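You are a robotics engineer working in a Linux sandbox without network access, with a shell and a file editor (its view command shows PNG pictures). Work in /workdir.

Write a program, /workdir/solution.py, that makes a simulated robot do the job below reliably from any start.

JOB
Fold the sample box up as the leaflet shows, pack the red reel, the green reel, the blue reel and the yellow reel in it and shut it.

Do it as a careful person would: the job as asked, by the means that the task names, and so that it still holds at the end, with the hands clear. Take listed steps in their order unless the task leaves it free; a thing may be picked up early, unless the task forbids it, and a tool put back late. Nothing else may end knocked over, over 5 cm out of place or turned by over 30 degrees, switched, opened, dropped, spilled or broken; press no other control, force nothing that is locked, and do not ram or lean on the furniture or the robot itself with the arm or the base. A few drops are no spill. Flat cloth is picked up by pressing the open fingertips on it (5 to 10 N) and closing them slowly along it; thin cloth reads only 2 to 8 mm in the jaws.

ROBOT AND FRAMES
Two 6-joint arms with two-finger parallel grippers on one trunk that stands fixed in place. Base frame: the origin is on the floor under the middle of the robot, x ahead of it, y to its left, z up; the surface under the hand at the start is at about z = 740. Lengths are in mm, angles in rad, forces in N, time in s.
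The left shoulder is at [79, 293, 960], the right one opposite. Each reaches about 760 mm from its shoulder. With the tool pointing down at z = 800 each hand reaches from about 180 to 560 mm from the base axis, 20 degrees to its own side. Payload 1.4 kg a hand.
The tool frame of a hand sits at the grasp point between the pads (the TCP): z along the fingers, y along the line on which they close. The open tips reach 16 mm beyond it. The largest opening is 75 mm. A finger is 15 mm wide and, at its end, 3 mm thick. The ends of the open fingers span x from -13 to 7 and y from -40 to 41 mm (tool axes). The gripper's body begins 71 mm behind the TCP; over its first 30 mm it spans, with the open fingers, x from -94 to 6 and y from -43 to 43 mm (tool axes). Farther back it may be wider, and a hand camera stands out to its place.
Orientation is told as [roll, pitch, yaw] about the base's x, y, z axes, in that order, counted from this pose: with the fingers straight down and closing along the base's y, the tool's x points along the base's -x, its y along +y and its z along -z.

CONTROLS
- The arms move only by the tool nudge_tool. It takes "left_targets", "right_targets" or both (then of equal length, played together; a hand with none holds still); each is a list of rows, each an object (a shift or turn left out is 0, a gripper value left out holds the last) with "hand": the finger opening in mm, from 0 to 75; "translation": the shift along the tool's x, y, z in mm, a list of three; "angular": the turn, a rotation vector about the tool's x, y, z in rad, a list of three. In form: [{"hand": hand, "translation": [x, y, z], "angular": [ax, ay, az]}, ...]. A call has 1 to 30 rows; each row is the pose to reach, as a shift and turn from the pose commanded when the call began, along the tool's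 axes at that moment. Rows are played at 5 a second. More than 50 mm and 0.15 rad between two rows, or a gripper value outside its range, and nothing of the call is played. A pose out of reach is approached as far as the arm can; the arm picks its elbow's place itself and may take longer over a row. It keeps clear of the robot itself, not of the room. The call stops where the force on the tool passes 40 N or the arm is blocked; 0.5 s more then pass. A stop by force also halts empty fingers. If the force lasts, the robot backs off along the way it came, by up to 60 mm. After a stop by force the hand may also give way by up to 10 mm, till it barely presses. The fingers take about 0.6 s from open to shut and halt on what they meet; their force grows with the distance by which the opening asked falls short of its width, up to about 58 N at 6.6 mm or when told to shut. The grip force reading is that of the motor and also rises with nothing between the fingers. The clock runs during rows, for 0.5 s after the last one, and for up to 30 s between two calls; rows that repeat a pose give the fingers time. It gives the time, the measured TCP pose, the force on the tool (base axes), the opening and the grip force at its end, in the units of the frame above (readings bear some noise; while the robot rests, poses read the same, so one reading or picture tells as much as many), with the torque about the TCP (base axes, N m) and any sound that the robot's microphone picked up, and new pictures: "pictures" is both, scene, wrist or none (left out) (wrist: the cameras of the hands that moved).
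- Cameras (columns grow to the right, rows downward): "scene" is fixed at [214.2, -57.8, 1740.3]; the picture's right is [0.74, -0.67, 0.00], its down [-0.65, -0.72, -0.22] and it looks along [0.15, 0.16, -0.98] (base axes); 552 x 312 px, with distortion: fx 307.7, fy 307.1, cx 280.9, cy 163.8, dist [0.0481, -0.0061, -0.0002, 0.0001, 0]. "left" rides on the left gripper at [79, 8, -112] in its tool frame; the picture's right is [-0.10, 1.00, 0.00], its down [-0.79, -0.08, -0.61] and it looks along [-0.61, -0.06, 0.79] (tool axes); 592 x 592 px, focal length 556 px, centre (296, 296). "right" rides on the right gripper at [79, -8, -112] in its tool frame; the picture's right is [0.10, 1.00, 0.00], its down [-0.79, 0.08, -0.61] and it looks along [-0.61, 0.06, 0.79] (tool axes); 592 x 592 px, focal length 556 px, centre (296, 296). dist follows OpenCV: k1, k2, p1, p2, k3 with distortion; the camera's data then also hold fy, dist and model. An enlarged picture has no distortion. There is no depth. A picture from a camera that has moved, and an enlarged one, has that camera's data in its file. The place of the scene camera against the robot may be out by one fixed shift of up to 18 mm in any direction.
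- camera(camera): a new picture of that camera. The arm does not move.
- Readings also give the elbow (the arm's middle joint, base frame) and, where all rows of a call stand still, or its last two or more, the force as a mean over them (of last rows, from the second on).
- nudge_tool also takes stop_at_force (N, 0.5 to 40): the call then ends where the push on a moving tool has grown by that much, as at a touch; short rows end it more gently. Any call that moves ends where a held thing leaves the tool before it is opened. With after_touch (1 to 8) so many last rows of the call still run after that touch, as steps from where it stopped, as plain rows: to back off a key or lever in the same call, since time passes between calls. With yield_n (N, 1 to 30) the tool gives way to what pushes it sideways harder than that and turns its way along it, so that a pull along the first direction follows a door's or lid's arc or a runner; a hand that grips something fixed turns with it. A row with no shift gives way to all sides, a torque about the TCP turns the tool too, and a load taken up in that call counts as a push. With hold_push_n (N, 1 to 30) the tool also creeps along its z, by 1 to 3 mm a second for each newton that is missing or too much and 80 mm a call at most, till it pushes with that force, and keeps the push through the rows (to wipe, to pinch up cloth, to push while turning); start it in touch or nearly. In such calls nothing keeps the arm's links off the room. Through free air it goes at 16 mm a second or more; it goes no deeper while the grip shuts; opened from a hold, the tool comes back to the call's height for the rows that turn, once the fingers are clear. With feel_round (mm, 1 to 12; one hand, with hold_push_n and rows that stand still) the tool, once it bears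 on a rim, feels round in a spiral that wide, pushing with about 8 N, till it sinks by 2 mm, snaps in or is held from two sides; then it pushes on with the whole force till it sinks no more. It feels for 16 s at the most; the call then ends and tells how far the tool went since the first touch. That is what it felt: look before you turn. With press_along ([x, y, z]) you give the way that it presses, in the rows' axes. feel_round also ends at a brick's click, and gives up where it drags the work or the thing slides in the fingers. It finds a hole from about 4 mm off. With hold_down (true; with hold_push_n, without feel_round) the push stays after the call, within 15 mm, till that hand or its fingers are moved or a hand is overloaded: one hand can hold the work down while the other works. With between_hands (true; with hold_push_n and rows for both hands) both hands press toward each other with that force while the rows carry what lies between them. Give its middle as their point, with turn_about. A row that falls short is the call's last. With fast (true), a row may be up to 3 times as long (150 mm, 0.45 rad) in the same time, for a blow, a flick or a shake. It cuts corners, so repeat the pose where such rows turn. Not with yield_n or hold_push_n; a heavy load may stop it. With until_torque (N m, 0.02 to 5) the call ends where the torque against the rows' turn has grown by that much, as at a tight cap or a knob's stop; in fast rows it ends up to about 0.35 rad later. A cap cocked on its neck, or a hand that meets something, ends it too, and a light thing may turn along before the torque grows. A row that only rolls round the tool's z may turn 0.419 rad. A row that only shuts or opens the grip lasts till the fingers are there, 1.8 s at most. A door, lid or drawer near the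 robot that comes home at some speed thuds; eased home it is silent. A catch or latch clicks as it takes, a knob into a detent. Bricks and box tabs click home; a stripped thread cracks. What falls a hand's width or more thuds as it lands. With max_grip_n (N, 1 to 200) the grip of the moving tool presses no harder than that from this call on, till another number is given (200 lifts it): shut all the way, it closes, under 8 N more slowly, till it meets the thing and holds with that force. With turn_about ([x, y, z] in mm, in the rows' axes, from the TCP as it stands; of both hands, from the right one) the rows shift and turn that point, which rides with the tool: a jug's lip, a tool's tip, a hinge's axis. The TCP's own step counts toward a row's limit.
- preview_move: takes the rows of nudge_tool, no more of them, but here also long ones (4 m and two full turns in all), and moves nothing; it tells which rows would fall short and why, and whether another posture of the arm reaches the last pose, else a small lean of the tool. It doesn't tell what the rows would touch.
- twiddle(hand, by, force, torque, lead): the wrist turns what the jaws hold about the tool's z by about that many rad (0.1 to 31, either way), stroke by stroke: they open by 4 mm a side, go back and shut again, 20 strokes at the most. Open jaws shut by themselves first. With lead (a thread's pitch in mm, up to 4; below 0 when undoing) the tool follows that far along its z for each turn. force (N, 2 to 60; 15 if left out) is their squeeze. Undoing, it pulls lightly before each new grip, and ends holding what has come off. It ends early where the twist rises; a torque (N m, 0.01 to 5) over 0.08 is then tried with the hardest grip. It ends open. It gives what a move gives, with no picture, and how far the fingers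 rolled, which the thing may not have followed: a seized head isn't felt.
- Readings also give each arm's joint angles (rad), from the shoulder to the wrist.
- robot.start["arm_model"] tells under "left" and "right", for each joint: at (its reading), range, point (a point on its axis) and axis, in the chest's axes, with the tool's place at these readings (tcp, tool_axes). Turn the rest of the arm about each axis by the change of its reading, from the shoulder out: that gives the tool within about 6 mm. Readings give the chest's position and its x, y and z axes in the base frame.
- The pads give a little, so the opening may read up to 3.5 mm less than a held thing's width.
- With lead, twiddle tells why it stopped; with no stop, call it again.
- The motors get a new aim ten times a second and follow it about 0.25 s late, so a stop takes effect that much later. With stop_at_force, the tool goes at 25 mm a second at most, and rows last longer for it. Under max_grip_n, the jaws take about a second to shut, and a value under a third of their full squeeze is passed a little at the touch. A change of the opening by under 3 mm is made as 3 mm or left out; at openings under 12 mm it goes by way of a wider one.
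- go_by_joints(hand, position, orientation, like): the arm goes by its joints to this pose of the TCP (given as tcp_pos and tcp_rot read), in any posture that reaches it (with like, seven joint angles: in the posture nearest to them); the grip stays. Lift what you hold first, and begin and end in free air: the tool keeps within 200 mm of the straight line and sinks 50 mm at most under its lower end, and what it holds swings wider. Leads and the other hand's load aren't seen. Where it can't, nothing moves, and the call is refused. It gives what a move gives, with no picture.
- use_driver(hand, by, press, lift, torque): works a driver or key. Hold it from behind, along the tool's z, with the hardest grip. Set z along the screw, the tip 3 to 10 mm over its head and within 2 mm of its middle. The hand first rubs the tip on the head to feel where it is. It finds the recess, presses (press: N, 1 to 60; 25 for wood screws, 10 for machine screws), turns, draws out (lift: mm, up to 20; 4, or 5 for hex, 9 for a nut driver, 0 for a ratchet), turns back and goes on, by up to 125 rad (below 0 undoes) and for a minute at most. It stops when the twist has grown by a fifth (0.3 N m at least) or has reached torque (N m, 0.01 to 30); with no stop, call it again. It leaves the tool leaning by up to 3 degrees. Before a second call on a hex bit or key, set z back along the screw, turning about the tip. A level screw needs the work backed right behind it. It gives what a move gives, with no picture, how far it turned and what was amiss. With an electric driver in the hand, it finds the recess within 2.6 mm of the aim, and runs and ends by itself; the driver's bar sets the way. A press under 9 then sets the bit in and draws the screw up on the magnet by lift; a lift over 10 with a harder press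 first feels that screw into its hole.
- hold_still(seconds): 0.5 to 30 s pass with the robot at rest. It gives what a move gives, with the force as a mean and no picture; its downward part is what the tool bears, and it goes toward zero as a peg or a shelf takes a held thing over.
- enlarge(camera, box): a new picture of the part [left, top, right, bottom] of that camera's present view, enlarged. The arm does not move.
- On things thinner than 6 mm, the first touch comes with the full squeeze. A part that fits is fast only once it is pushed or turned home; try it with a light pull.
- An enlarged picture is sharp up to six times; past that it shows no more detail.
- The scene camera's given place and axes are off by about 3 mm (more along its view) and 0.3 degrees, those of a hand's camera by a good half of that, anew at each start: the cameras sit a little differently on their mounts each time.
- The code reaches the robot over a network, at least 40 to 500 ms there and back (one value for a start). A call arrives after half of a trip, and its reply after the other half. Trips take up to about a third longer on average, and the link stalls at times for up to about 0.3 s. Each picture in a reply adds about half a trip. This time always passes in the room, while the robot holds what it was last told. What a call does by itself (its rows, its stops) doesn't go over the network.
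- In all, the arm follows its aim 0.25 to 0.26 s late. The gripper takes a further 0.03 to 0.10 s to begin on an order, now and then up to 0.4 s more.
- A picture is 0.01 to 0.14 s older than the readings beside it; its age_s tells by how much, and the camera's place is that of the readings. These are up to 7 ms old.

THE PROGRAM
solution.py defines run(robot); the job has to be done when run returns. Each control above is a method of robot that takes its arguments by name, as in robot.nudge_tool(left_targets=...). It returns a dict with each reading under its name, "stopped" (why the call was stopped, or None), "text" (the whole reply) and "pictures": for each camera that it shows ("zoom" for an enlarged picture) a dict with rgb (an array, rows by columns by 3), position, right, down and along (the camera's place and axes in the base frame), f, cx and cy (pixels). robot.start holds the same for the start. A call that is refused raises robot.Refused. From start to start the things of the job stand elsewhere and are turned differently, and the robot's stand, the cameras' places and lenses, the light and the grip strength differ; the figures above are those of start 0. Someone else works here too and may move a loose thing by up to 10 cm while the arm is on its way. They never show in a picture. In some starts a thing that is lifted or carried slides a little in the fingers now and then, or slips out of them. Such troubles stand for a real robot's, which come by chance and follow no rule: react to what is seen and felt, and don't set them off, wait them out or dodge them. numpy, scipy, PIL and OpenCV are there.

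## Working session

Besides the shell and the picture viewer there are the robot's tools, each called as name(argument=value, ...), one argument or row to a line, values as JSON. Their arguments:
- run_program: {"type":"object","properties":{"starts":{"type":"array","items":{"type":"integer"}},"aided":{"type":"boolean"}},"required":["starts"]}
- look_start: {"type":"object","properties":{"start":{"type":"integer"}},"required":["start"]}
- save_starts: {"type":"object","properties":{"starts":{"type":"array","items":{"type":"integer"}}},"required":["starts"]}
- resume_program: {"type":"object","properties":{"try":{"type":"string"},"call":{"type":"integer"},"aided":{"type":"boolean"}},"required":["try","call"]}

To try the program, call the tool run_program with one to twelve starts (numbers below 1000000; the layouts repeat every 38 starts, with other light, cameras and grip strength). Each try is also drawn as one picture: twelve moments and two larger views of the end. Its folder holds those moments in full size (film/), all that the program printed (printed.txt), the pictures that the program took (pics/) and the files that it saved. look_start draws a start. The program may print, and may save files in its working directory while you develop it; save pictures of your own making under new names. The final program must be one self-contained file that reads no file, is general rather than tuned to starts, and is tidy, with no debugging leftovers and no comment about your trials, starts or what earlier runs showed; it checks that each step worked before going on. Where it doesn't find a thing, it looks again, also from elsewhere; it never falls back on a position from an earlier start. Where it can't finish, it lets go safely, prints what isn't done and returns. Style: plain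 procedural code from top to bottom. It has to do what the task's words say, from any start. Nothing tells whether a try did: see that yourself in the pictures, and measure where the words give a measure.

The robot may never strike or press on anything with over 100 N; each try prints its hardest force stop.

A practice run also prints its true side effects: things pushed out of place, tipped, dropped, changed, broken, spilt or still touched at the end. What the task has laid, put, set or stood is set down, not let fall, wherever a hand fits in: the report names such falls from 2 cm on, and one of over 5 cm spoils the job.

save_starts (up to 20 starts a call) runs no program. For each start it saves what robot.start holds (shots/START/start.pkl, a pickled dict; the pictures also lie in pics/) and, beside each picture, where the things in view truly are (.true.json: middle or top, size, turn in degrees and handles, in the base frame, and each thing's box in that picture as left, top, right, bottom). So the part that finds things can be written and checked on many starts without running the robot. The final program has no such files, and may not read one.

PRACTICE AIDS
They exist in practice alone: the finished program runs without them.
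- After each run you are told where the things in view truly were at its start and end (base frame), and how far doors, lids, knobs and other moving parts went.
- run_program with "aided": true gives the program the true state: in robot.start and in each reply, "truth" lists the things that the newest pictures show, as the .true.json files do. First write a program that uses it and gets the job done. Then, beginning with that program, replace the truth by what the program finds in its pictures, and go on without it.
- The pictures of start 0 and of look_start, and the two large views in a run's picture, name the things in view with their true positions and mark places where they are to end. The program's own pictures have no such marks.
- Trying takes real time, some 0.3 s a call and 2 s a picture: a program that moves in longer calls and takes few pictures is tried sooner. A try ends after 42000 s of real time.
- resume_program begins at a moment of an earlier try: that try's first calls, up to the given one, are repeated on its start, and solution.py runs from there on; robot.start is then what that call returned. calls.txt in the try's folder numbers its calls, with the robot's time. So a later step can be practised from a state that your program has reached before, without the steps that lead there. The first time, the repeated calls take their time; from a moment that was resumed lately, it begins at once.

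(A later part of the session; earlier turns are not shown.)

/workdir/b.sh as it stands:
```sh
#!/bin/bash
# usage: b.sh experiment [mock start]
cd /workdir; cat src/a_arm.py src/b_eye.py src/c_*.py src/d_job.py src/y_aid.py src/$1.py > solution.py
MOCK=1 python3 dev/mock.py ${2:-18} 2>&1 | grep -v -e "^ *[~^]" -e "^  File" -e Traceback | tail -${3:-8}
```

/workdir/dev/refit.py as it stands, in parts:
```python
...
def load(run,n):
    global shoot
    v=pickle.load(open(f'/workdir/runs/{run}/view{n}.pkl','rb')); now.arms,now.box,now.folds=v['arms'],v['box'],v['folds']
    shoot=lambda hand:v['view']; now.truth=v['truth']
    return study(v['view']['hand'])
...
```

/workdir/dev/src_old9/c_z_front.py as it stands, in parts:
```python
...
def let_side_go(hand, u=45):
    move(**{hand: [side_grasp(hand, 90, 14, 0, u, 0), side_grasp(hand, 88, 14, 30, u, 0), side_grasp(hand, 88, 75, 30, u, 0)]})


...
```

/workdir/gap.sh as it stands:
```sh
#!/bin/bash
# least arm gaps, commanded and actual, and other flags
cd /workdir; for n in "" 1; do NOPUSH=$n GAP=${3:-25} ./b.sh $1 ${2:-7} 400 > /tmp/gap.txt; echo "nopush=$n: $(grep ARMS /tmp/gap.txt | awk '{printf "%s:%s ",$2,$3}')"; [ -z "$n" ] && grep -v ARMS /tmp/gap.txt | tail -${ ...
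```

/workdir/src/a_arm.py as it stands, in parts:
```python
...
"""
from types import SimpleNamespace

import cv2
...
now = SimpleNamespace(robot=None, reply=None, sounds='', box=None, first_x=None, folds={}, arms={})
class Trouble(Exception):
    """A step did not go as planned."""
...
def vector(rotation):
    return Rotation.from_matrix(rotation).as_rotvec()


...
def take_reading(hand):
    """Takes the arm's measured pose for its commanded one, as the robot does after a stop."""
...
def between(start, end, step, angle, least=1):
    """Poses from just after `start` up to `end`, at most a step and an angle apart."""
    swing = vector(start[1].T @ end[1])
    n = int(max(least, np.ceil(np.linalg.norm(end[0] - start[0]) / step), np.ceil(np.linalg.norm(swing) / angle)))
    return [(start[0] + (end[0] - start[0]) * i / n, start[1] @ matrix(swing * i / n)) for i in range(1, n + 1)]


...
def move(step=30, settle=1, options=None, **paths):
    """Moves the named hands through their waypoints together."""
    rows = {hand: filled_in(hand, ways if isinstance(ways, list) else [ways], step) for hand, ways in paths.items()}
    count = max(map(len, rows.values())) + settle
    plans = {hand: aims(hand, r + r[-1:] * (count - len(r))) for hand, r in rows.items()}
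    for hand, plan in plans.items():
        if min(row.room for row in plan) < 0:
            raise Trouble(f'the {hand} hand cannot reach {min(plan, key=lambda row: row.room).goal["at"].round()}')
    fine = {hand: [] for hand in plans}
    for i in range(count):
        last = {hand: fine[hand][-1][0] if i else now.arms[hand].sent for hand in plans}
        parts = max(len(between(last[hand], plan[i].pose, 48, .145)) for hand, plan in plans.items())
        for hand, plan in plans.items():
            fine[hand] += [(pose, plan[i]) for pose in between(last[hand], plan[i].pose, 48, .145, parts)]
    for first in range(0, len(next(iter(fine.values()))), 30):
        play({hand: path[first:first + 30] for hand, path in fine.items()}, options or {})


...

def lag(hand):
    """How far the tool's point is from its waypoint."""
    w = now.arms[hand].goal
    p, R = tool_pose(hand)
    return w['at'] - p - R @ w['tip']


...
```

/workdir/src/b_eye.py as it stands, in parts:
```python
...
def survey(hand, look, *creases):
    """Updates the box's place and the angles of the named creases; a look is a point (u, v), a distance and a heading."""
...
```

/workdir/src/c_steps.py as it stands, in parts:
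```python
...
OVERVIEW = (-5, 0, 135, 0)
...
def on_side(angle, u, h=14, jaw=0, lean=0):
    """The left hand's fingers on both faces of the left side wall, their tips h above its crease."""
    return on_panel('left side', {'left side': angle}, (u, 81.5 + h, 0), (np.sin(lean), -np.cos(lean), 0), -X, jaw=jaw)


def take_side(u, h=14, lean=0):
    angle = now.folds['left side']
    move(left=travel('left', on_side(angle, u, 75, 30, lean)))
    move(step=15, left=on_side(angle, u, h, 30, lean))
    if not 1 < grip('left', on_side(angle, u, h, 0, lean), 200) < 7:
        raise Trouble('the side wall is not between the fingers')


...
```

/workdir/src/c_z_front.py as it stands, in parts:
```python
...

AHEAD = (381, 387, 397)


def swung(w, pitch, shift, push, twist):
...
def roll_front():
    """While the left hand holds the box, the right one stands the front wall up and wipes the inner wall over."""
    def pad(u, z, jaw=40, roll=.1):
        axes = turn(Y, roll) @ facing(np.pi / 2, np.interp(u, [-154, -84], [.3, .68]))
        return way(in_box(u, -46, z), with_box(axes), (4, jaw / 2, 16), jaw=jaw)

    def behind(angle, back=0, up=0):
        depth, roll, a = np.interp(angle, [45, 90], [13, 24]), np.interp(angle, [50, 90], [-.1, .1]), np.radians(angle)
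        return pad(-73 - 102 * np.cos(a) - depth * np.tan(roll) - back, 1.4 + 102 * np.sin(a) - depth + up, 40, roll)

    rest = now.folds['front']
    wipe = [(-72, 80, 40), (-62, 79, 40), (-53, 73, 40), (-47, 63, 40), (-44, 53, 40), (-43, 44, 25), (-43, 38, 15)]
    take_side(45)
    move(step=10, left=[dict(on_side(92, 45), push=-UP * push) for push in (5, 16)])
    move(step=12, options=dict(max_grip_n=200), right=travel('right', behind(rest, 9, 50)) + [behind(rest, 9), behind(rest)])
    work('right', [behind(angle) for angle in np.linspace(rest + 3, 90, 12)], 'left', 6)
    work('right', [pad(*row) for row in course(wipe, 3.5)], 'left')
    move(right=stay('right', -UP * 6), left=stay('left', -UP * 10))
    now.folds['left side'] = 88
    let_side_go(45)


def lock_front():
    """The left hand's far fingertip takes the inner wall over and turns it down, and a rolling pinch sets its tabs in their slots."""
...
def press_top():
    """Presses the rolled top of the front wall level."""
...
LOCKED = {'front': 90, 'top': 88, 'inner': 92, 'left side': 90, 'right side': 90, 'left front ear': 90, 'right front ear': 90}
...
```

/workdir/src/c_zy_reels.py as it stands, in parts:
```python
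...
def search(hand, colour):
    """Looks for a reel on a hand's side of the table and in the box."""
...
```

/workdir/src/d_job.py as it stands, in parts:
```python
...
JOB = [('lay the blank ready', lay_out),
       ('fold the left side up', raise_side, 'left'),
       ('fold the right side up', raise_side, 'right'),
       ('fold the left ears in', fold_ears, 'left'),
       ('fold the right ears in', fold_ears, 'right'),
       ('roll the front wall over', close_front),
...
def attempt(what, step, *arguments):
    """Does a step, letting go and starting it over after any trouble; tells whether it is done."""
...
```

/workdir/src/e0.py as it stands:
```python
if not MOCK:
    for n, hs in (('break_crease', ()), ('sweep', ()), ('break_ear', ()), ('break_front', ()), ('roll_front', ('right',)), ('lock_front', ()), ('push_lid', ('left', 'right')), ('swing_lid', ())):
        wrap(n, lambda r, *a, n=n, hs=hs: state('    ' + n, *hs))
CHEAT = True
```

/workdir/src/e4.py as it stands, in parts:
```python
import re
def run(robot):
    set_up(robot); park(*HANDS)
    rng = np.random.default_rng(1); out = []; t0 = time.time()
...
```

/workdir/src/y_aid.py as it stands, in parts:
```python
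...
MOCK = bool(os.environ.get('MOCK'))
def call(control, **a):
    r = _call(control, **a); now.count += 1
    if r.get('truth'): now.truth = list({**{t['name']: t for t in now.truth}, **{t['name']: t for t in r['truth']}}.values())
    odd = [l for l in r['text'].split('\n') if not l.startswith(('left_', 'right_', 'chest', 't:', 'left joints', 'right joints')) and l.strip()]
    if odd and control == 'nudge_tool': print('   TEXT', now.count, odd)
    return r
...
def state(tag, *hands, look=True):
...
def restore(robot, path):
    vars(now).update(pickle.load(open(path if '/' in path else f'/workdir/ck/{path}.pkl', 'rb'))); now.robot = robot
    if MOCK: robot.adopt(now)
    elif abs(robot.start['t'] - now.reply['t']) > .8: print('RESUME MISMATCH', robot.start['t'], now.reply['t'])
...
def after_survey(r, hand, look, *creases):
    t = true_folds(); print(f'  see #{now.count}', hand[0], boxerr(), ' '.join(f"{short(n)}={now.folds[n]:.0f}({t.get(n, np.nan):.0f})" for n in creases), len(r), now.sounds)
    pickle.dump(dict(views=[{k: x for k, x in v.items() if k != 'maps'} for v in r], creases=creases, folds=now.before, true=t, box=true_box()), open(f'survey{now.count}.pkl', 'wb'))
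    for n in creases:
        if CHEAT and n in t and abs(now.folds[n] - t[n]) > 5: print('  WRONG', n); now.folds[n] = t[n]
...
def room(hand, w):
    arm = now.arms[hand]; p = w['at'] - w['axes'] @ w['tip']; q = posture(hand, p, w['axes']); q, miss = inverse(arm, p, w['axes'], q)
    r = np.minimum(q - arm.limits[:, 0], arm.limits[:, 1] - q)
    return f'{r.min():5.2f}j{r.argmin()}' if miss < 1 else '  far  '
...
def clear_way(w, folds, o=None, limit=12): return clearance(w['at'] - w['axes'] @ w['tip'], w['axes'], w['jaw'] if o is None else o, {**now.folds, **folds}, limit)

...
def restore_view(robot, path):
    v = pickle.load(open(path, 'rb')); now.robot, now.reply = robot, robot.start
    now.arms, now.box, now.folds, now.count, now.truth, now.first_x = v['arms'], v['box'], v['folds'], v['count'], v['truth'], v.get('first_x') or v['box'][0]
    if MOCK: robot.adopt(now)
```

resume_program(
  try="102_start3",
  call=65,
  aided=true,
)

```text
start 3: the program ran to its end; ended at 1310 s after 472 calls; force stops 0; side effects: none; picture: runs/103_start3/film.png
truly, at the start (base frame, mm): sample box middle [421.0, 24.0, 741.0], turned -106.0 degrees; reel middle [497.0, 382.0, 754.0], turned -3.0 degrees; sample box inside top [423.0, 24.0, 743.0], turned -106.0 degrees; reel middle [502.0, 472.0, 754.0], turned -3.0 degrees; reel middle [479.0, -225.0, 754.0], turned -111.0 degrees; reel middle [563.0, -257.0, 754.0], turned -111.0 degrees; sample box right front ear middle [298.0, -50.0, 741.0], turned to -0.0 degrees (shut 90.0, open 0.0); sample box right side middle [392.0, -77.0, 741.0], turned to -0.0 degrees (shut 90.0, open 0.0); sample box left front ear middle [357.0, 153.0, 741.0], turned to -0.0 degrees (shut 90.0, open 0.0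); sample box front wall middle [329.0, 51.0, 741.0], turned to -0.0 degrees (shut 90.0, open 0.0); sample box right back ear middle [483.0, -104.0, 741.0], turned to 0.0 degrees (shut 90.0, open 0.0); sample box wall top middle [303.0, 59.0, 741.0], turned to -0.0 degrees (shut 90.0, open 0.0); sample box inner wall middle [277.0, 66.0, 741.0], turned to 0.0 degrees (shut 90.0, open 0.0); sample box left side middle [451.0, 126.0, 741.0], turned to -0.0 degrees (shut 90.0, open 0.0); sample box back wall middle [513.0, -3.0, 741.0], turned to -0.0 degrees (shut 90.0, open 0.0); second sample tray middle [521.0, -241.0, 746.0], turned -111.0 degrees
truly, at the end (base frame, mm): sample box middle [379.0, 8.0, 742.0], turned -88.0 degrees; reel middle [497.0, 382.0, 754.0], turned -3.0 degrees; sample box inside top [380.0, 8.0, 743.0], turned -88.0 degrees; reel middle [502.0, 472.0, 754.0], turned -3.0 degrees; reel middle [478.0, -229.0, 754.0], turned -110.0 degrees; reel middle [562.0, -259.0, 754.0], turned -110.0 degrees; sample box left front ear middle [307.0, 64.0, 771.0], turned to 85.5 degrees (shut 90.0, open 0.0); sample box left side middle [376.0, 95.0, 765.0], turned to 78.1 degrees (shut 90.0, open 0.0); sample box right side middle [381.0, -77.0, 765.0], turned to 80.6 degrees (shut 90.0, open 0.0); sample box inner wall middle [300.0, 6.0, 794.0], turned to 62.9 degrees (shut 90.0, open 0.0); second sample tray middle [520.0, -244.0, 746.0], turned -110.0 degrees; first sample tray middle [500.0, 427.0, 746.0], turned -3.0 degrees; sample box right back ear middle [447.0, -49.0, 770.0], turned to 92.7 degrees (shut 90.0, open 0.0); sample box left back ear middle [468.0, 83.0, 768.0], turned to 31.4 degrees (shut 90.0, open 0.0); sample box back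 wall middle [474.0, 11.0, 742.0], turned to -0.3 degrees (shut 90.0, open 0.0); sample box left lid wing middle [565.0, 108.0, 742.0], turned to 0.1 degrees (shut 90.0, open 0.0)
truly, parts that move: sample box right front ear turns from 90 (shut) to 0 (open) degrees: -0 at the start, -0.5 to 124.9 on the way, 80 at the end; sample box right side turns from 90 (shut) to 0 (open) degrees: -0 at the start, -0 to 134.3 on the way, 80.6 at the end; sample box left front ear turns from 90 (shut) to 0 (open) degrees: -0 at the start, -0.8 to 172 on the way, 85.5 at the end; sample box front wall turns from 90 (shut) to 0 (open) degrees: -0 at the start, -0 to 91.3 on the way, 51.5 at the end; sample box right back ear turns from 90 (shut) to 0 (open) degrees: 0 at the start, -0.5 to 172 on the way, 92.7 at the end; sample box wall top turns from 90 (shut) to 0 (open) degrees: -0 at the start, -0 to 90.2 on the way, 45 at the end; sample box inner wall turns from 90 (shut) to 0 (open) degrees: 0 at the start, 0 to 122.8 on the way, 62.9 at the end; sample box left side turns from 90 (shut) to 0 (open) degrees: -0 at the start, -0 to 133.4 on the way, 78.1 at the end
t0 rs=74 
  no fit 172
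  see #174 r 351,1,0 err 4.1,-4.8,-1.7 rs=75(74) 2 
== 3 fold the left ears in #175
  see #179 l 350,2,0 err 3.1,-4.2,-1.7 ls=74(73) lfe=0(0) lbe=1(0) 2 
    break_ear #188 | 347,7,741 y2 t0 lfe=31 
    break_ear #198 | 347,7,741 y2 t0 lbe=28 lfe=93 
  see #208 l 351,3,0 err 3.8,-3.7,-1.6 ls=75(74) lfe=94(93) lbe=93(93) 2 
== 4 fold the right ears in #209
  no fit 213
  see #215 r 352,3,0 err 4.7,-4.3,-1.6 rs=75(74) rfe=1(-0) rbe=1(-0) 2 
    break_ear #224 | 347,7,741 y2 t0 lbe=93 rfe=32 
    break_ear #233 | 348,7,741 y2 t0 rbe=28 rfe=64 
  see #243 r 352,1,1 err 4.2,-5.7,-1.5 rs=75(74) rfe=65(64) rbe=94(94) 2 
== 5 roll the front wall over #244
  see #248 l 351,0,0 err 2.9,-6.6,-2.0 ls=73(74) front=1(0) 2 
    break_front #256 | 382,5,742 y1 t0 front=31 rbe=94 rs=65 
  see #260 l 385,-2,-0 err 3.0,-7.0,-1.2 ls=74(74) front=32(31) 2 
    roll_front #299 r e[4,-7,-9] F[-2,-1,4] o15.3 g0 | 384,-2,741 y2 t0 front=88 inner=56 lbe=31 lfe=91 ls=87 rfe=91 rs=87 top=71 
   TEXT 311 ['stopped in row 2 (left hand): the held thing left the tool; the commanded pose is now the measured one']
Trying to roll the front wall over: a move was cut short: stopped in row 2 (left hand): the held thing left the tool; the commanded pose is now the measured one.
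  no fit 325
  no fit 327
  see #331 l 358,4,-0 err -20.1,-3.3,-1.2 ls=72(74) front=67(52) 2 
  WRONG front
  no fit 343
  no fit 345
  see #349 l 388,3,-0 err -20.2,-5.4,-1.0 ls=72(74) front=68(51) 2 
  WRONG front
    roll_front #388 r e[-1,-1,-1] F[-2,-3,7] o14.8 g1 | 408,9,742 y1 t0 front=70 inner=64 lfe=89 ls=91 rfe=89 rs=91 top=56 
    lock_front #406 | 379,7,742 y2 t0 front=52 lfe=87 ls=78 rfe=80 rs=81 top=45 
  no fit 412
  see #418 l 359,6,2 err -19.7,-0.8,-0.4 ls=103(78) front=71(52) 2 
  WRONG left side
  WRONG front
  no fit 428
  no fit 430
  see #436 l 389,5,-0 err -20.8,-2.3,-1.4 ls=73(74) front=66(51) 2 
  WRONG front
    roll_front #475 r e[-1,-1,-1] F[-4,-2,7] o14.8 g1 | 410,12,741 y1 t0 front=66 inner=72 lfe=89 ls=92 rfe=89 rs=91 top=49 
    lock_front #493 | 379,8,742 y2 t0 front=52 inner=63 lfe=86 ls=78 rfe=80 rs=81 top=45 
  no fit 495
  no fit 497
  no fit 499
  locate 375,25,0 err -4.0,17.0,-2.0
  no fit 503
  no fit 505
Trying to roll the front wall over: the box is not as it should be.
  no fit 517
  no fit 519
  no fit 521
  locate 375,22,0 err -4.0,14.5,-2.0
  no fit 525
  no fit 527
  no fit 529
Trying to roll the front wall over: the box is not as it should be.
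FAILED
```

```bash
cd /workdir && head -20 runs/103_start3/printed.txt; sed -n 296,325p runs/103_start3/calls.txt | tr '\n' ';'; ls runs/103_start3/pics | tr '\n' ' ' | cut -c1-1500; echo; grep -n "def roll_front" -A32 dev/src_old9/*.py | cut -d- -f2- | cut -c1-200; grep -n "def take_side" -B12 -A10 dev/src_old9/*.py | cut -d- -f2- | cut -c1-200
```

```text
== 1 fold the left side up #65
  see #69 l 368,-7,-4 err 3.8,-5.4,-1.0 ls=0(0) 2 
    break_crease #76 | 364,-3,742 y-3 t0 ls=21 
  see #80 l 367,-8,-4 err 2.6,-4.6,-1.1 ls=21(21) 2 
    sweep #107 | 364,-3,741 y-3 t0 ls=73 
  see #113 l 367,-10,-4 err 3.2,-6.7,-1.0  2 
  see #123 l 351,-0,1 err 3.5,-5.3,-1.4 ls=73(73) 2 
== 2 fold the right side up #124
  see #128 r 352,-0,0 err 4.8,-5.1,-1.6 rs=0(0) 2 
    break_crease #135 | 347,7,742 y2 t0 rs=20 
  see #139 r 351,2,0 err 4.0,-5.4,-1.6 rs=23(20) 2 
    sweep #166 | 347,6,741 y2 t0 rs=74 
  no fit 172
  see #174 r 351,1,0 err 4.1,-4.8,-1.7 rs=75(74) 2 
== 3 fold the left ears in #175
  see #179 l 350,2,0 err 3.1,-4.2,-1.7 ls=74(73) lfe=0(0) lbe=1(0) 2 
    break_ear #188 | 347,7,741 y2 t0 lfe=31 
    break_ear #198 | 347,7,741 y2 t0 lbe=28 lfe=93 
  see #208 l 351,3,0 err 3.8,-3.7,-1.6 ls=75(74) lfe=94(93) lbe=93(93) 2 
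== 4 fold the right ears in #209
296 823.3 s nudge_tool;297 824.7 s nudge_tool;298 826.5 s nudge_tool;299 826.6 s camera;300 832.9 s nudge_tool;301 834.3 s nudge_tool;302 835.7 s nudge_tool;303 841.3 s nudge_tool;304 842.3 s nudge_tool;305 843.4 s nudge_tool;306 844.4 s nudge_tool;307 845.4 s nudge_tool;308 846.4 s nudge_tool;309 847.4 s nudge_tool;310 848.4 s nudge_tool;311 850.1 s nudge_tool;312 852.7 s nudge_tool;313 854.7 s nudge_tool;314 855.9 s nudge_tool;315 856.8 s go_by_joints;316 858.2 s nudge_tool;317 860.6 s nudge_tool;318 861.4 s go_by_joints;319 866.9 s nudge_tool;320 870.7 s nudge_tool;321 870.8 s camera;322 877.1 s nudge_tool;323 877.2 s camera;324 882.2 s nudge_tool;325 882.3 s camera;091_left.json 091_left.png 093_left.json 093_left.png 102_scene.json 102_scene.png 104_left.json 104_left.png 106_left.json 106_left.png 136_scene.json 136_scene.png 140_left.json 140_left.png 143_left.json 143_left.png 152_left.json 152_left.png 154_left.json 154_left.png 158_right.json 158_right.png 160_right.json 160_right.png 168_scene.json 168_scene.png 170_right.json 170_right.png 172_right.json 172_right.png 201_scene.json 201_scene.png 205_right.json 205_right.png 207_right.json 207_right.png 209_right.json 209_right.png 213_left.json 213_left.png 215_left.json 215_left.png 225_scene.json 225_scene.png 236_scene.json 236_scene.png 244_left.json 244_left.png 247_left.json 247_left.png 250_right.json 250_right.png 252_right.json 252_right.png 255_right.json 255_right.png 265_scene.json 265_scene.png 274_scene.json 274_scene.png 282_right.json 282_right.png 284_right.json 284_right.png 288_left.json 288_left.png 290_left.json 290_left.png 299_scene.json 299_scene.png 301_left.json 301_left.png 303_left.json 303_left.png 343_scene.json 343_scene.png 366_left.json 366_left.png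 368_left.json 368_left.png 370_left.json 370_left.png 372_left.json 372_left.png 374_left.json 374_left.png 376_left.json 376_left.png 385_left.json 385_left.png 387_left.json 387_left.png 389_left.json 389_left.png 391_left.json 391_left.png 393_left.json 393_left.png 395_left.json 395_left.png 435_scene.json 435_scene.png 453_scene.json 453_scene.png 455_left.json 455_left.png 457_left.json 457_lef

dev/src_old9/c_z_front.py:64:def roll_front(hand):
65-    """The near finger's pad stands the front wall up and wipes the inner wall over."""
66-    other, rest = HAND_ON[-SIDE[hand]], now.folds['front']
67-
68-    def behind(angle, back=0, up=0):
69-        depth, roll, a = np.interp(angle, [45, 90], [13, 24]), np.interp(angle, [50, 90], [-.15, .1]), np.radians(angle)
70-        return at_front(hand, -1, -69 - 102 * np.cos(a) - depth * np.tan(roll) - back, 1.4 + 102 * np.sin(a) - depth + up, roll, 40)
71-
72-    def through(keys):
73-        return [at_front(hand, -1, *row) for row in course(keys, 3.5)]
74-
75-    move(step=12, options=dict(max_grip_n=200), **{hand: travel(hand, behind(rest, 12, 50)) + [behind(rest, 12), behind(rest)]})
76-    work(hand, [behind(angle) for angle in np.linspace(rest + 3, 90, 12)], other, 6, every=20)
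77-    work(hand, through([(-68, 80, .1, 40), (-58, 79, .1, 40), (-49, 73, .1, 40), (-43, 63, .1, 40), (-40, 53, .1, 40), (-39, 44, .1, 25),
78-                        (-39, 38, .1, 15)]), other, every=5)
79-    move(**{hand: stay(hand, -UP * 6), other: stay(other, -UP * 10)}); tab('stay', hand)
80-    let_side_go(other); tab('free', hand)
81-    save('half7')
82-
83-
84-def lock_front(hand):
85-    """The far fingertip takes the inner wall over and turns it down, and a rolling pinch sets its tabs in their slots."""
86-    other, s = HAND_ON[-SIDE[hand]], SIDE[hand]
87-
88-    def pinch(angle, roll=.12, clear=0, up=0, push=0, shut=False):
89-        a = np.radians(angle)
90-        u, z = -66 + 35 * np.cos(a) + 1.5 * np.sin(a), 51.5 - 35 * np.sin(a) + 1.5 * np.cos(a)
91-        jaw = (u + 73.5) * np.cos(roll) + (50 - z) * np.sin(roll) + clear
92-        axes = with_box(turn(Y, roll) @ facing(-s * np.pi / 2, .55))
93-        return way(in_box(u, s * 42, z + up), axes, (6, s * jaw / 2, 16), -UP * push, 0 if shut else jaw)
94-
95-    move(step=12, options=dict(max_grip_n=25), **{hand: travel(hand, pinch(22, 0, 16, 40), 860) + [pinch(22, 0, 16)]}); tab('over', hand, other)
96-    move(**{hand: [pinch(a, .05, 12, push=np.interp(a, [22, 30], [0, 4])) for a in (26, 30, 34)], other: stay(other, -UP * 2)}); tab('took', hand, other)
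```

View /workdir/runs/103_start3/film.png

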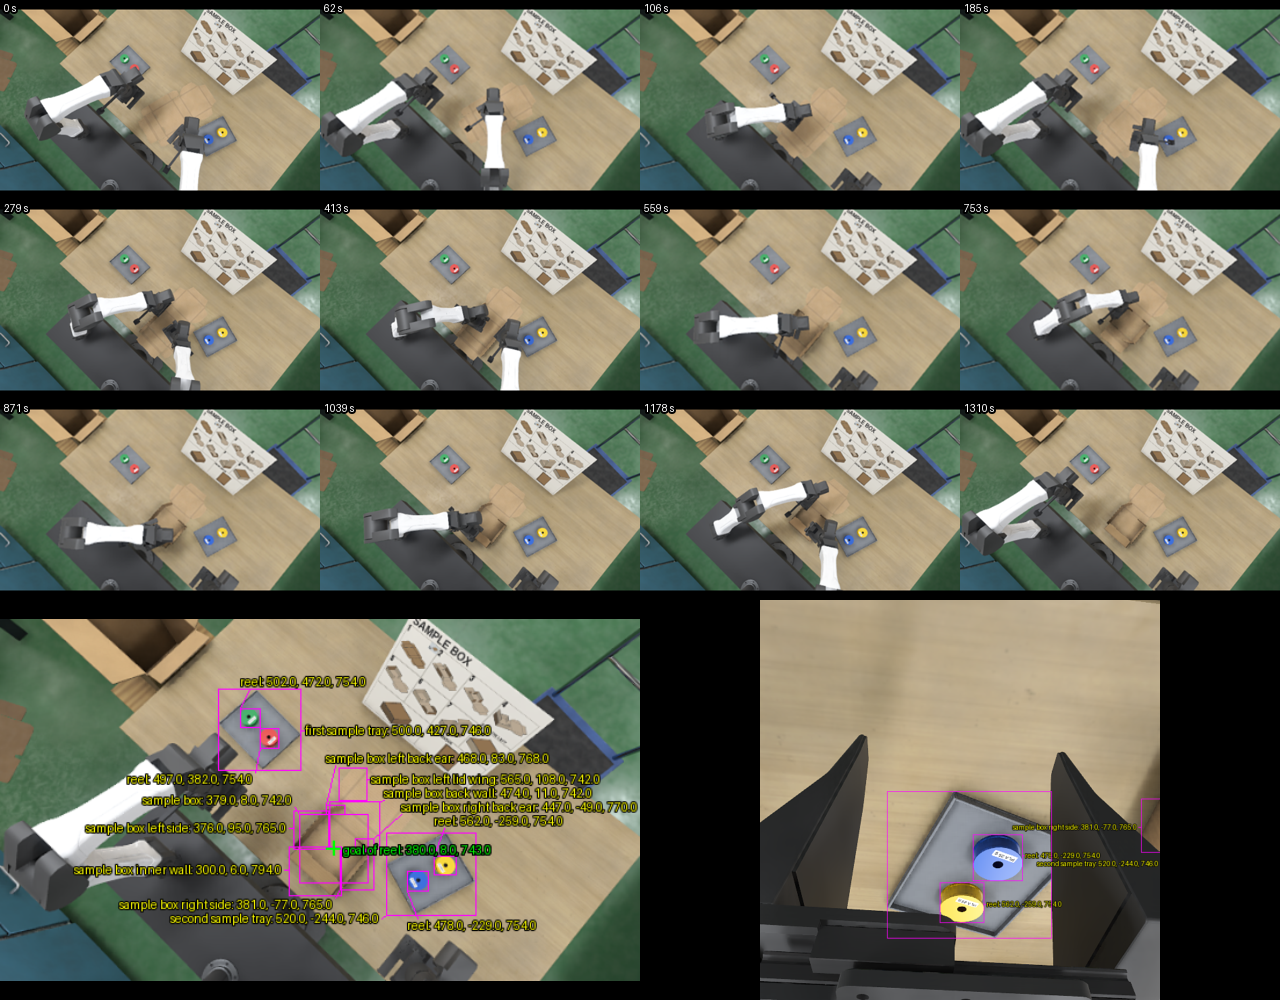

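```bash
cd /workdir && grep -n -E "def (at_front|let_side_go|hold_side|take_side|on_side|grip_side|hold_box)" -A12 dev/src_old9/*.py | cut -d- -f2- | cut -c1-190 | head -70; sed -n 96,112p dev/src_old9/c_z_front.py | cut -c1-190; grep -l "roll_front" dev/src_old9/*; grep -h -B3 -A1 "roll_front(" dev/src_old9/e*.py | head -30
```

```text
dev/src_old9/c_z_front.py:37:def hold_side(hand, u=45, upright=92, push=16, lean=0):
38-    """Pinches a side wall, sets it upright and presses the box on the table by it."""
39-    angle = now.folds[hand + ' side']
40-    move(**{hand: travel(hand, side_grasp(hand, angle, 75, 30, u, lean))})
41-    move(step=15, **{hand: side_grasp(hand, angle, 14, 30, u, lean)})
42-    grip(hand, side_grasp(hand, angle, 14, 0, u, lean), 200)
43-    w = side_grasp(hand, upright, 14, 0, u, lean)
44-    move(step=10, **{hand: [dict(w, push=-UP * push / 3), dict(w, push=-UP * push)]})
45-
46-
dev/src_old9/c_z_front.py:47:def let_side_go(hand, u=45):
48-    move(**{hand: [side_grasp(hand, 90, 14, 0, u, 0), side_grasp(hand, 88, 14, 30, u, 0), side_grasp(hand, 88, 75, 30, u, 0)]})
49-
50-
51-def course(keys, step):
52-    """Rows of numbers a step apart along the line through the key rows, measured by their first two columns."""
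53-    keys = np.array(keys, float)
54-    length = np.r_[0, np.linalg.norm(np.diff(keys[:, :2], axis=0), axis=1).cumsum()]
55-    return np.column_stack([np.interp(np.linspace(0, length[-1], int(length[-1] / step) + 2), length, column) for column in keys.T])
56-
57-
dev/src_old9/c_z_front.py:58:def at_front(hand, finger, u, z, roll=0, jaw=0, lean=.68):
59-    """The far (1) or near (-1) fingertip of a hand that works on the front wall from its side."""
60-    s, lean = SIDE[hand], np.interp(u, [-150, -80], [.3, lean])
61-    return way(in_box(u, s * 46, z), with_box(turn(Y, roll) @ facing(-s * np.pi / 2, lean)), (4, finger * s * jaw / 2, 16), jaw=jaw)
62-
63-
64-def roll_front(hand):
65-    """The near finger's pad stands the front wall up and wipes the inner wall over."""
66-    other, rest = HAND_ON[-SIDE[hand]], now.folds['front']
67-
68-    def behind(angle, back=0, up=0):
69-        depth, roll, a = np.interp(angle, [45, 90], [13, 24]), np.interp(angle, [50, 90], [-.15, .1]), np.radians(angle)
70-        return at_front(hand, -1, -69 - 102 * np.cos(a) - depth * np.tan(roll) - back, 1.4 + 102 * np.sin(a) - depth + up, roll, 40)
    move(**{hand: [pinch(a, .05, 12, push=np.interp(a, [22, 30], [0, 4])) for a in (26, 30, 34)], other: stay(other, -UP * 2)}); tab('took', hand, other)
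    lift_off(other, 60); tab('alone', hand); park(other)
    for a in np.arange(38, 84, 6):
        move(**{hand: pinch(a, .12, np.interp(a, [34, 52], [12, 0]), push=4)})
        if a in (50, 68, 80): tab('arc %d' % a, hand)
    grip(hand, pinch(90, push=4), 25); tab('pinched', hand); save('home7')
    for roll in .2, .28, .36:
        move(**{hand: dict(pinch(90, roll, up=-(roll - .12) * 12, push=7, shut=True), rows=3)}); tab('roll %.2f' % roll, hand)
    move(**{hand: [pinch(90, .12, shut=True), pinch(90, 0, 25), pinch(90, 0, 25, 70)]})
dev/src_old9/c_z_front.py
dev/src_old9/e2.py
    save('ears7')
    break_front('left', 378); state('put'); now.box = true_box()
    hold_side('left'); state('held', 'left'); now.box = true_box(); save('held7')
    roll_front('right'); state('off')
    let_side_go('left'); state('free'); park(*HANDS); zoom()
```

```bash
cd /workdir && grep -n -E "def side_grasp" -A8 dev/src_old9/*.py | cut -d- -f2- | cut -c1-190; grep -h "left back ear turns" runs/0[6-9]*/*.txt 2>/dev/null | head -2 | cut -c1-100; grep -h -o "lbe=[0-9]*" runs/0[7-9]*_start7/printed.txt | tr '\n' ' ' | cut -c1-600; echo; grep -l "roll 0.36" runs/*/printed.txt | tail -3; grep -h -A14 "^stay" $(grep -l "roll 0.36" runs/*/printed.txt | tail -3) | cut -c1-170 | tail -32
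```

```text
48, lean=-.25):
11-    s, name = SIDE[hand], hand + ' side'
12-    return on_panel(name, {name: angle}, (u, s * (81.5 + h), 0), (np.sin(lean), -s * np.cos(lean), 0), -X, jaw=jaw)
13-
14-
15-def break_front(hand, place, upto=68):
16-    """Takes the box by a side wall and tips it on to its nose, so that the table bends the front wall up."""
17-    angle = now.folds[hand + ' side']
18-    move(**{hand: travel(hand, side_grasp(hand, angle, 75, 30))})
lbe=105 lbe=90 lbe=90 lbe=89 lbe=93 lbe=91 lbe=88 lbe=85 lbe=89 lbe=90 lbe=92 

runs/075_start7/printed.txt
stay #231 r e[1,-1,-5] F[-5,0,4] o14.8 g0 | 381,-19,741 y1 t0 inner=51 
      f/t/i 89.6 71.4 51.2 tab [-25.4  26.4]
free #233 r e[2,-2,-5] F[-2,0,3] o14.8 g0 | 384,-18,741 y-1 t0 front=86 ls=89 top=75 
      f/t/i 86.4 74.6 49.7 tab [-27.4  27.3]
CHECKPOINT half7 call 233
over #235 l e[-2,2,-2] F[0,1,1] o56.6 g0 r e[2,-2,-6] F[-3,0,3] o14.8 g0 | 384,-18,741 y-1 t0  
      f/t/i 86.5 74.9 49.7 tab [-27.5  27. ]
took #237 l e[0,1,-3] F[0,0,5] o49.4 g1 r e[1,-3,-7] F[-1,1,0] o14.8 g0 | 381,-18,741 y-1 t0 inner=47 top=82 
      f/t/i 87.0 82.3 47.0 tab [-29.3  22.6]
alone #239 l e[0,1,-3] F[1,-1,4] o49.4 g0 | 381,-18,741 y-1 t0  
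      f/t/i 87.0 82.5 47.0 tab [-29.3  22.4]
arc 50 #244 l e[0,2,-1] F[-2,1,5] o35.3 g1 | 375,-17,741 y0 t0 front=89 rs=89 top=88 
      f/t/i 89.2 87.9 46.1 tab [-31.   17.3]
arc 68 #248 l e[1,1,-1] F[2,0,6] o24.7 g1 | 376,-17,741 y0 t0 inner=57 top=98 
      f/t/i 90.5 97.6 57.1 tab [-44.6   5.4]
```

```bash
cd /workdir && grep "lbe=" runs/075_start7/printed.txt | cut -c1-150; cat > src/e2.py <<'E'
def run(robot):
    restore(robot, '/workdir/runs/103_start3/ck244.pkl')
    for u in 45, 30, 20, 10:
        for lean in 0, .25, .45:
            for a, jaw in (73, 30), (92, 3), (88, 30):
                print(u, lean, a, {k: v for k, v in clear_way(on_side(a, u, 14, jaw, lean), {'left side': a}, limit=8).items() if 'back' in k}, room('left', on_side(a, u, 14, jaw, lean)), end=' | ')
            print()
E
./b.sh e2 3 14
```

```text
45 0 73 {'left back ear': '-1@[-23,-15,-6]'}  0.93j3 | 45 0 92 {'left back ear': '-1@[-23,-2,0]'}  0.64j3 | 45 0 88 {'left back ear': '-1@[-23,-15,-6]'}  0.71j3 | 
45 0.25 73 {'left back ear': '-1@[-29,-15,-6]'}  1.09j2 | 45 0.25 92 {'left back ear': '-1@[-29,-11,-6]'}  1.00j3 | 45 0.25 88 {'left back ear': '-1@[-29,-15,-6]'}  1.07j3 | 
45 0.45 73 {'left back ear': '4@[-29,-25,-6]'}  0.87j2 | 45 0.45 92 {'left back ear': '5@[-29,-11,-6]'}  1.10j2 | 45 0.45 88 {'left back ear': '4@[-29,-25,-6]'}  1.05j2 | 
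30 0 73 {'left back ear': '-1@[-36,-25,-14]'}  0.97j3 | 30 0 92 {'left back ear': '-0@[-36,-14,-14]'}  0.68j3 | 30 0 88 {'left back ear': '-1@[-36,-27,-14]'}  0.75j3 | 
30 0.25 73 {}  1.02j2 | 30 0.25 92 {}  1.03j3 | 30 0.25 88 {}  1.10j3 | 
30 0.45 73 {}  0.80j2 | 30 0.45 92 {}  1.05j2 | 30 0.45 88 {}  0.99j2 | 
20 0 73 {'left back ear': '6@[-40,-29,-18]'}  1.00j3 | 20 0 92 {'left back ear': '6@[-42,-16,-20]'}  0.71j3 | 20 0 88 {'left back ear': '6@[-40,-29,-18]'}  0.78j3 | 
20 0.25 73 {}  0.97j2 | 20 0.25 92 {}  1.04j3 | 20 0.25 88 {}  1.11j3 | 
20 0.45 73 {}  0.77j2 | 20 0.45 92 {}  1.01j2 | 20 0.45 88 {}  0.95j2 | 
10 0 73 {}  1.02j3 | 10 0 92 {}  0.73j3 | 10 0 88 {}  0.80j3 | 
10 0.25 73 {}  0.93j2 | 10 0.25 92 {}  1.06j3 | 10 0.25 88 {}  1.12j2 | 
10 0.45 73 {}  0.73j2 | 10 0.45 92 {}  0.98j2 | 10 0.45 88 {}  0.92j2 | 
mock ok 0 calls
```

```bash
cd /workdir && python3 - <<'E'
s=open('src/c_z_front.py').read()
s=s.replace("take_side(45)","take_side(HOLD)").replace("on_side(92, 45)","on_side(92, HOLD)").replace("let_side_go(45)","let_side_go(HOLD)")
s=s.replace("AHEAD = (381, 387, 397)\n","AHEAD = (381, 387, 397)\nHOLD = 12\n")
open('src/c_z_front.py','w').write(s)
E
cat > src/e2.py <<'E'
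def run(robot):
    restore(robot, '/workdir/runs/103_start3/ck244.pkl')
    global HOLD
    HOLD = float(os.environ['HOLD'])
    now.box = np.array([387, 0, 0.]); now.folds['front'] = 31
    roll_front(); lock_front()
E
for h in 45 20 12 0; do echo $h; HOLD=$h ./gap.sh e2 3 30 2; done
```

```text
45
nopush=: 38:24 39:20 40:21 41:14 
mock ok 55 calls
nopush=1: 38:13 39:16 40:16 41:7 
20
nopush=: 38:26 39:20 40:21 41:14 
mock ok 55 calls
nopush=1: 38:14 39:16 40:16 41:7 
12
nopush=: 38:26 39:20 40:21 41:14 
mock ok 55 calls
nopush=1: 25:30 26:28 27:28 28:28 29:29 38:15 39:16 40:16 41:7 
0
nopush=: 38:26 39:20 40:21 41:14 
mock ok 55 calls
nopush=1: 23:29 24:27 25:23 26:22 27:23 28:24 29:25 30:27 38:15 39:16 40:16 41:7 
```

```bash
cd /workdir && sed -i '/^HOLD = 12/d; s/HOLD/10/g' src/c_z_front.py && cat >> src/y_aid.py <<'E'
def trace(*hands, cams=('scene',), every=1):
    """state after each move"""
    global move
    plain = vars(trace).setdefault('plain', move)
    def traced(**k):
        try: plain(**k)
        finally:
            trace.n += 1
            if not MOCK and trace.n % every == 0:
                for c in cams: call('camera', camera=c)
                state('   ', *hands, look=False)
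    trace.n = 0; move = traced if hands else plain
def after(robot, run, n):
    """resumes right after the survey that ended at call n"""
    restore_view(robot, f'/workdir/runs/{run}/view{n}.pkl'); s = pickle.load(open(f'/workdir/runs/{run}/survey{n}.pkl', 'rb'))
    now.box, now.folds = s.get('after', (np.mean([v['box'] for v in s['views']], axis=0), {**now.folds, **{c: s['true'][c] for c in s['creases']}}))
E
sed -i "s/true=t, box=true_box())/true=t, box=true_box(), after=(now.box, dict(now.folds)))/" src/y_aid.py
cat > src/e2.py <<'E'
def run(robot):
    after(robot, '103_start3', 260)
    roll_front()
    trace('left', cams=('scene', 'left'))
    lock_front()
E
./b.sh e2 3 2
```

```text
mock ok 55 calls
```

resume_program(
  try="103_start3",
  call=260,
  aided=true,
)

```text
start 3: the program crashed; ended at 840 s after 65 calls; force stops 0; side effects: sample box front is still touched; sample box inner is still touched; picture: runs/104_start3/film.png
truly, at the start (base frame, mm): sample box middle [421.0, 24.0, 741.0], turned -106.0 degrees; reel middle [497.0, 382.0, 754.0], turned -3.0 degrees; sample box inside top [423.0, 24.0, 743.0], turned -106.0 degrees; reel middle [502.0, 472.0, 754.0], turned -3.0 degrees; reel middle [479.0, -225.0, 754.0], turned -111.0 degrees; reel middle [563.0, -257.0, 754.0], turned -111.0 degrees; sample box right front ear middle [298.0, -50.0, 741.0], turned to -0.0 degrees (shut 90.0, open 0.0); sample box right side middle [392.0, -77.0, 741.0], turned to -0.0 degrees (shut 90.0, open 0.0); sample box left front ear middle [357.0, 153.0, 741.0], turned to -0.0 degrees (shut 90.0, open 0.0); sample box front wall middle [329.0, 51.0, 741.0], turned to -0.0 degrees (shut 90.0, open 0.0); sample box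 right back ear middle [483.0, -104.0, 741.0], turned to 0.0 degrees (shut 90.0, open 0.0); sample box wall top middle [303.0, 59.0, 741.0], turned to -0.0 degrees (shut 90.0, open 0.0); sample box inner wall middle [277.0, 66.0, 741.0], turned to 0.0 degrees (shut 90.0, open 0.0); sample box left side middle [451.0, 126.0, 741.0], turned to -0.0 degrees (shut 90.0, open 0.0); sample box back wall middle [513.0, -3.0, 741.0], turned to -0.0 degrees (shut 90.0, open 0.0); second sample tray middle [521.0, -241.0, 746.0], turned -111.0 degrees
truly, at the end (base frame, mm): sample box middle [380.0, 5.0, 742.0], turned -88.0 degrees; reel middle [497.0, 382.0, 754.0], turned -3.0 degrees; sample box inside top [382.0, 5.0, 743.0], turned -88.0 degrees; reel middle [502.0, 472.0, 754.0], turned -3.0 degrees; reel middle [478.0, -229.0, 754.0], turned -110.0 degrees; reel middle [562.0, -259.0, 754.0], turned -110.0 degrees; sample box wall top middle [312.0, 2.0, 789.0], turned to 97.2 degrees (shut 90.0, open 0.0); sample box inner wall middle [326.0, 3.0, 768.0], turned to 54.1 degrees (shut 90.0, open 0.0); sample box front wall middle [308.0, 2.0, 766.0], turned to 89.5 degrees (shut 90.0, open 0.0); sample box left side middle [377.0, 86.0, 766.0], turned to 90.0 degrees (shut 90.0, open 0.0); sample box left back ear middle [445.0, 61.0, 765.0], turned to 93.1 degrees (shut 90.0, open 0.0); sample box right side middle [383.0, -77.0, 766.0], turned to 90.0 degrees (shut 90.0, open 0.0); sample box right back ear middle [448.0, -48.0, 765.0], turned to 93.4 degrees (shut 90.0, open 0.0); sample box back wall middle [476.0, 8.0, 741.0], turned to 0.0 degrees (shut 90.0, open 0.0); sample box lid middle [566.0, 11.0, 741.0], turned to 0.0 degrees (shut 90.0, open 0.0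); sample box left lid wing middle [566.0, 106.0, 742.0], turned to 0.0 degrees (shut 90.0, open 0.0)
truly, parts that move: sample box right front ear turns from 90 (shut) to 0 (open) degrees: -0 at the start, -0.5 to 124.9 on the way, 89.6 at the end; sample box right side turns from 90 (shut) to 0 (open) degrees: -0 at the start, -0 to 134.3 on the way, 90 at the end; sample box left front ear turns from 90 (shut) to 0 (open) degrees: -0 at the start, -0.8 to 172 on the way, 89.6 at the end; sample box front wall turns from 90 (shut) to 0 (open) degrees: -0 at the start, -0 to 90.7 on the way, 89.5 at the end; sample box right back ear turns from 90 (shut) to 0 (open) degrees: 0 at the start, -0.5 to 172 on the way, 93.4 at the end; sample box wall top turns from 90 (shut) to 0 (open) degrees: -0 at the start, -0 to 98.1 on the way, 97.2 at the end; sample box inner wall turns from 90 (shut) to 0 (open) degrees: 0 at the start, 0 to 54.1 on the way, 54.1 at the end; sample box left side turns from 90 (shut) to 0 (open) degrees: -0 at the start, -0 to 133.4 on the way, 90 at the end
    #301 l e[-2,0,-1] F[0,-1,1] o56.6 g0 | 382,5,741 y1 t0 front=84 inner=34 lbe=93 lfe=89 ls=91 rbe=94 rfe=89 rs=91 top=86 
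    #304 l e[-3,1,-3] F[1,-1,5] o49.5 g0 | 381,5,741 y1 t0 front=87 inner=36 top=91 
    #307 l e[-3,1,-3] F[1,0,5] o49.5 g0 | 381,5,741 y1 t0  
    #310 l e[-3,1,-3] F[0,0,5] o49.5 g0 | 381,5,741 y1 t0  
    #313 l e[-1,0,-3] F[-4,1,4] o46.4 g0 | 380,5,741 y1 t0  
    #316 l e[0,0,-2] F[-2,1,5] o41.3 g0 | 379,5,741 y2 t0 top=93 
    #319 l e[-1,0,-1] F[-1,1,5] o35.8 g3 | 379,5,741 y1 t0 front=90 top=96 
    #322 l e[-2,0,0] F[1,0,6] o29.8 g1 | 380,5,741 y1 t0 inner=44 top=98 
   TEXT 323 ['stopped in row 2 (left hand): the held thing left the tool; the commanded pose is now the measured one']
    #325 l e[0,0,0] F[1,-1,0] o27.9 g4 | 380,5,742 y2 t0 inner=54 
Traceback (most recent call last):
  File "solution.py", line 1604, in run
    lock_front()
    ~~~~~~~~~~^^
  File "solution.py", line 1140, in lock_front
    move(left=pinch(a, .12, np.interp(a, [34, 52], [12, 0]), push=4))
    ~~~~^^^^^^^^^^^^^^^^^^^^^^^^^^^^^^^^^^^^^^^^^^^^^^^^^^^^^^^^^^^^^
  File "solution.py", line 1589, in traced
    try: plain(**k)
         ~~~~~^^^^^
  File "solution.py", line 217, in move
    play({hand: path[first:first + 30] for hand, path in fine.items()}, options or {})
    ~~~~^^^^^^^^^^^^^^^^^^^^^^^^^^^^^^^^^^^^^^^^^^^^^^^^^^^^^^^^^^^^^^^^^^^^^^^^^^^^^^
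  File "solution.py", line 236, in play
    raise Trouble(f"a move was cut short: {reply['stopped'] or 'out of reach'}")
<run_path>.Trouble: a move was cut short: stopped in row 2 (left hand): the held thing left the tool; the commanded pose is now the measured one
```

```bash
cd /workdir && python3 - <<'E'
s=open('src/a_arm.py').read()
a=s.index("    fine = {hand: [] for hand in plans}"); b=s.index("def lag(hand)")
new='''    while count:
        count -= play({hand: plan[-count:] for hand, plan in plans.items()}, options or {})


def play(plans, options):
    """Sends as much of the plans as one call takes, and tells how many of their rows are done."""
    targets, numbers, poses = {hand: [] for hand in plans}, [], {hand: now.arms[hand].sent for hand in plans}
    for number, rows in enumerate(zip(*plans.values())):
        parts = max(len(between(poses[hand], row.pose, 48, .145)) for hand, row in zip(plans, rows))
        if len(numbers) + parts > 30:
            break
        numbers += [number] * parts
        for hand, row in zip(plans, rows):
            start, axes = now.arms[hand].sent
            jaw = {} if row.goal['jaw'] is None else {'hand': float(np.clip(row.goal['jaw'], 0, 75))}
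            targets[hand] += [dict(jaw, translation=(axes.T @ (p - start)).tolist(), angular=vector(axes.T @ R).tolist())
                              for p, R in between(poses[hand], row.pose, 48, .145, parts)]
            poses[hand] = row.pose
    reply = call('nudge_tool', **{hand + '_targets': rows for hand, rows in targets.items()}, **options)
    if reply['stopped'] or 'out of reach' in reply['text']:
        for hand in plans:
            take_reading(hand)
        slipped = re.search(r'row (\\d+) \\((\\w+) hand\\): the held thing left', reply['text'])
        if slipped and targets[slipped[2]][int(slipped[1]) - 1].get('hand'):         # the open fingers only brushed it
            return numbers[int(slipped[1]) - 1]
        raise Trouble(f"a move was cut short: {reply['stopped'] or 'out of reach'}")
    for hand, plan in plans.items():
        arm, row = now.arms[hand], plan[numbers[-1]]
        arm.sent, arm.q, arm.trail, arm.aim, arm.goal = row.pose, row.q, row.trail, row.aim, row.goal
    return numbers[-1] + 1


'''
s=s[:a]+new+s[b:]
s=s.replace("from types import SimpleNamespace\n","import re\nfrom types import SimpleNamespace\n")
open('src/a_arm.py','w').write(s)
E
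cat src/e0.py > src/e2.py; cat >> src/e2.py <<'E'
def run(robot):
    after(robot, '103_start3', 260)
    roll_front()
    trace('left', cams=('scene', 'left'))
    lock_front()
    trace()
    now.folds.update(LOCKED); survey('left', OVERVIEW); press_top(); state('pressed')
    for task in JOB[6:]:
        if not attempt(*task): break
E
./b.sh e0 3 1; ./b.sh e2 3 2
```

```text
mock ok 676 calls
   room left 635 0.029 [454.  85. 938.] [0.45 0.83 0.78 1.51 1.7  0.77]
mock ok 439 calls
```

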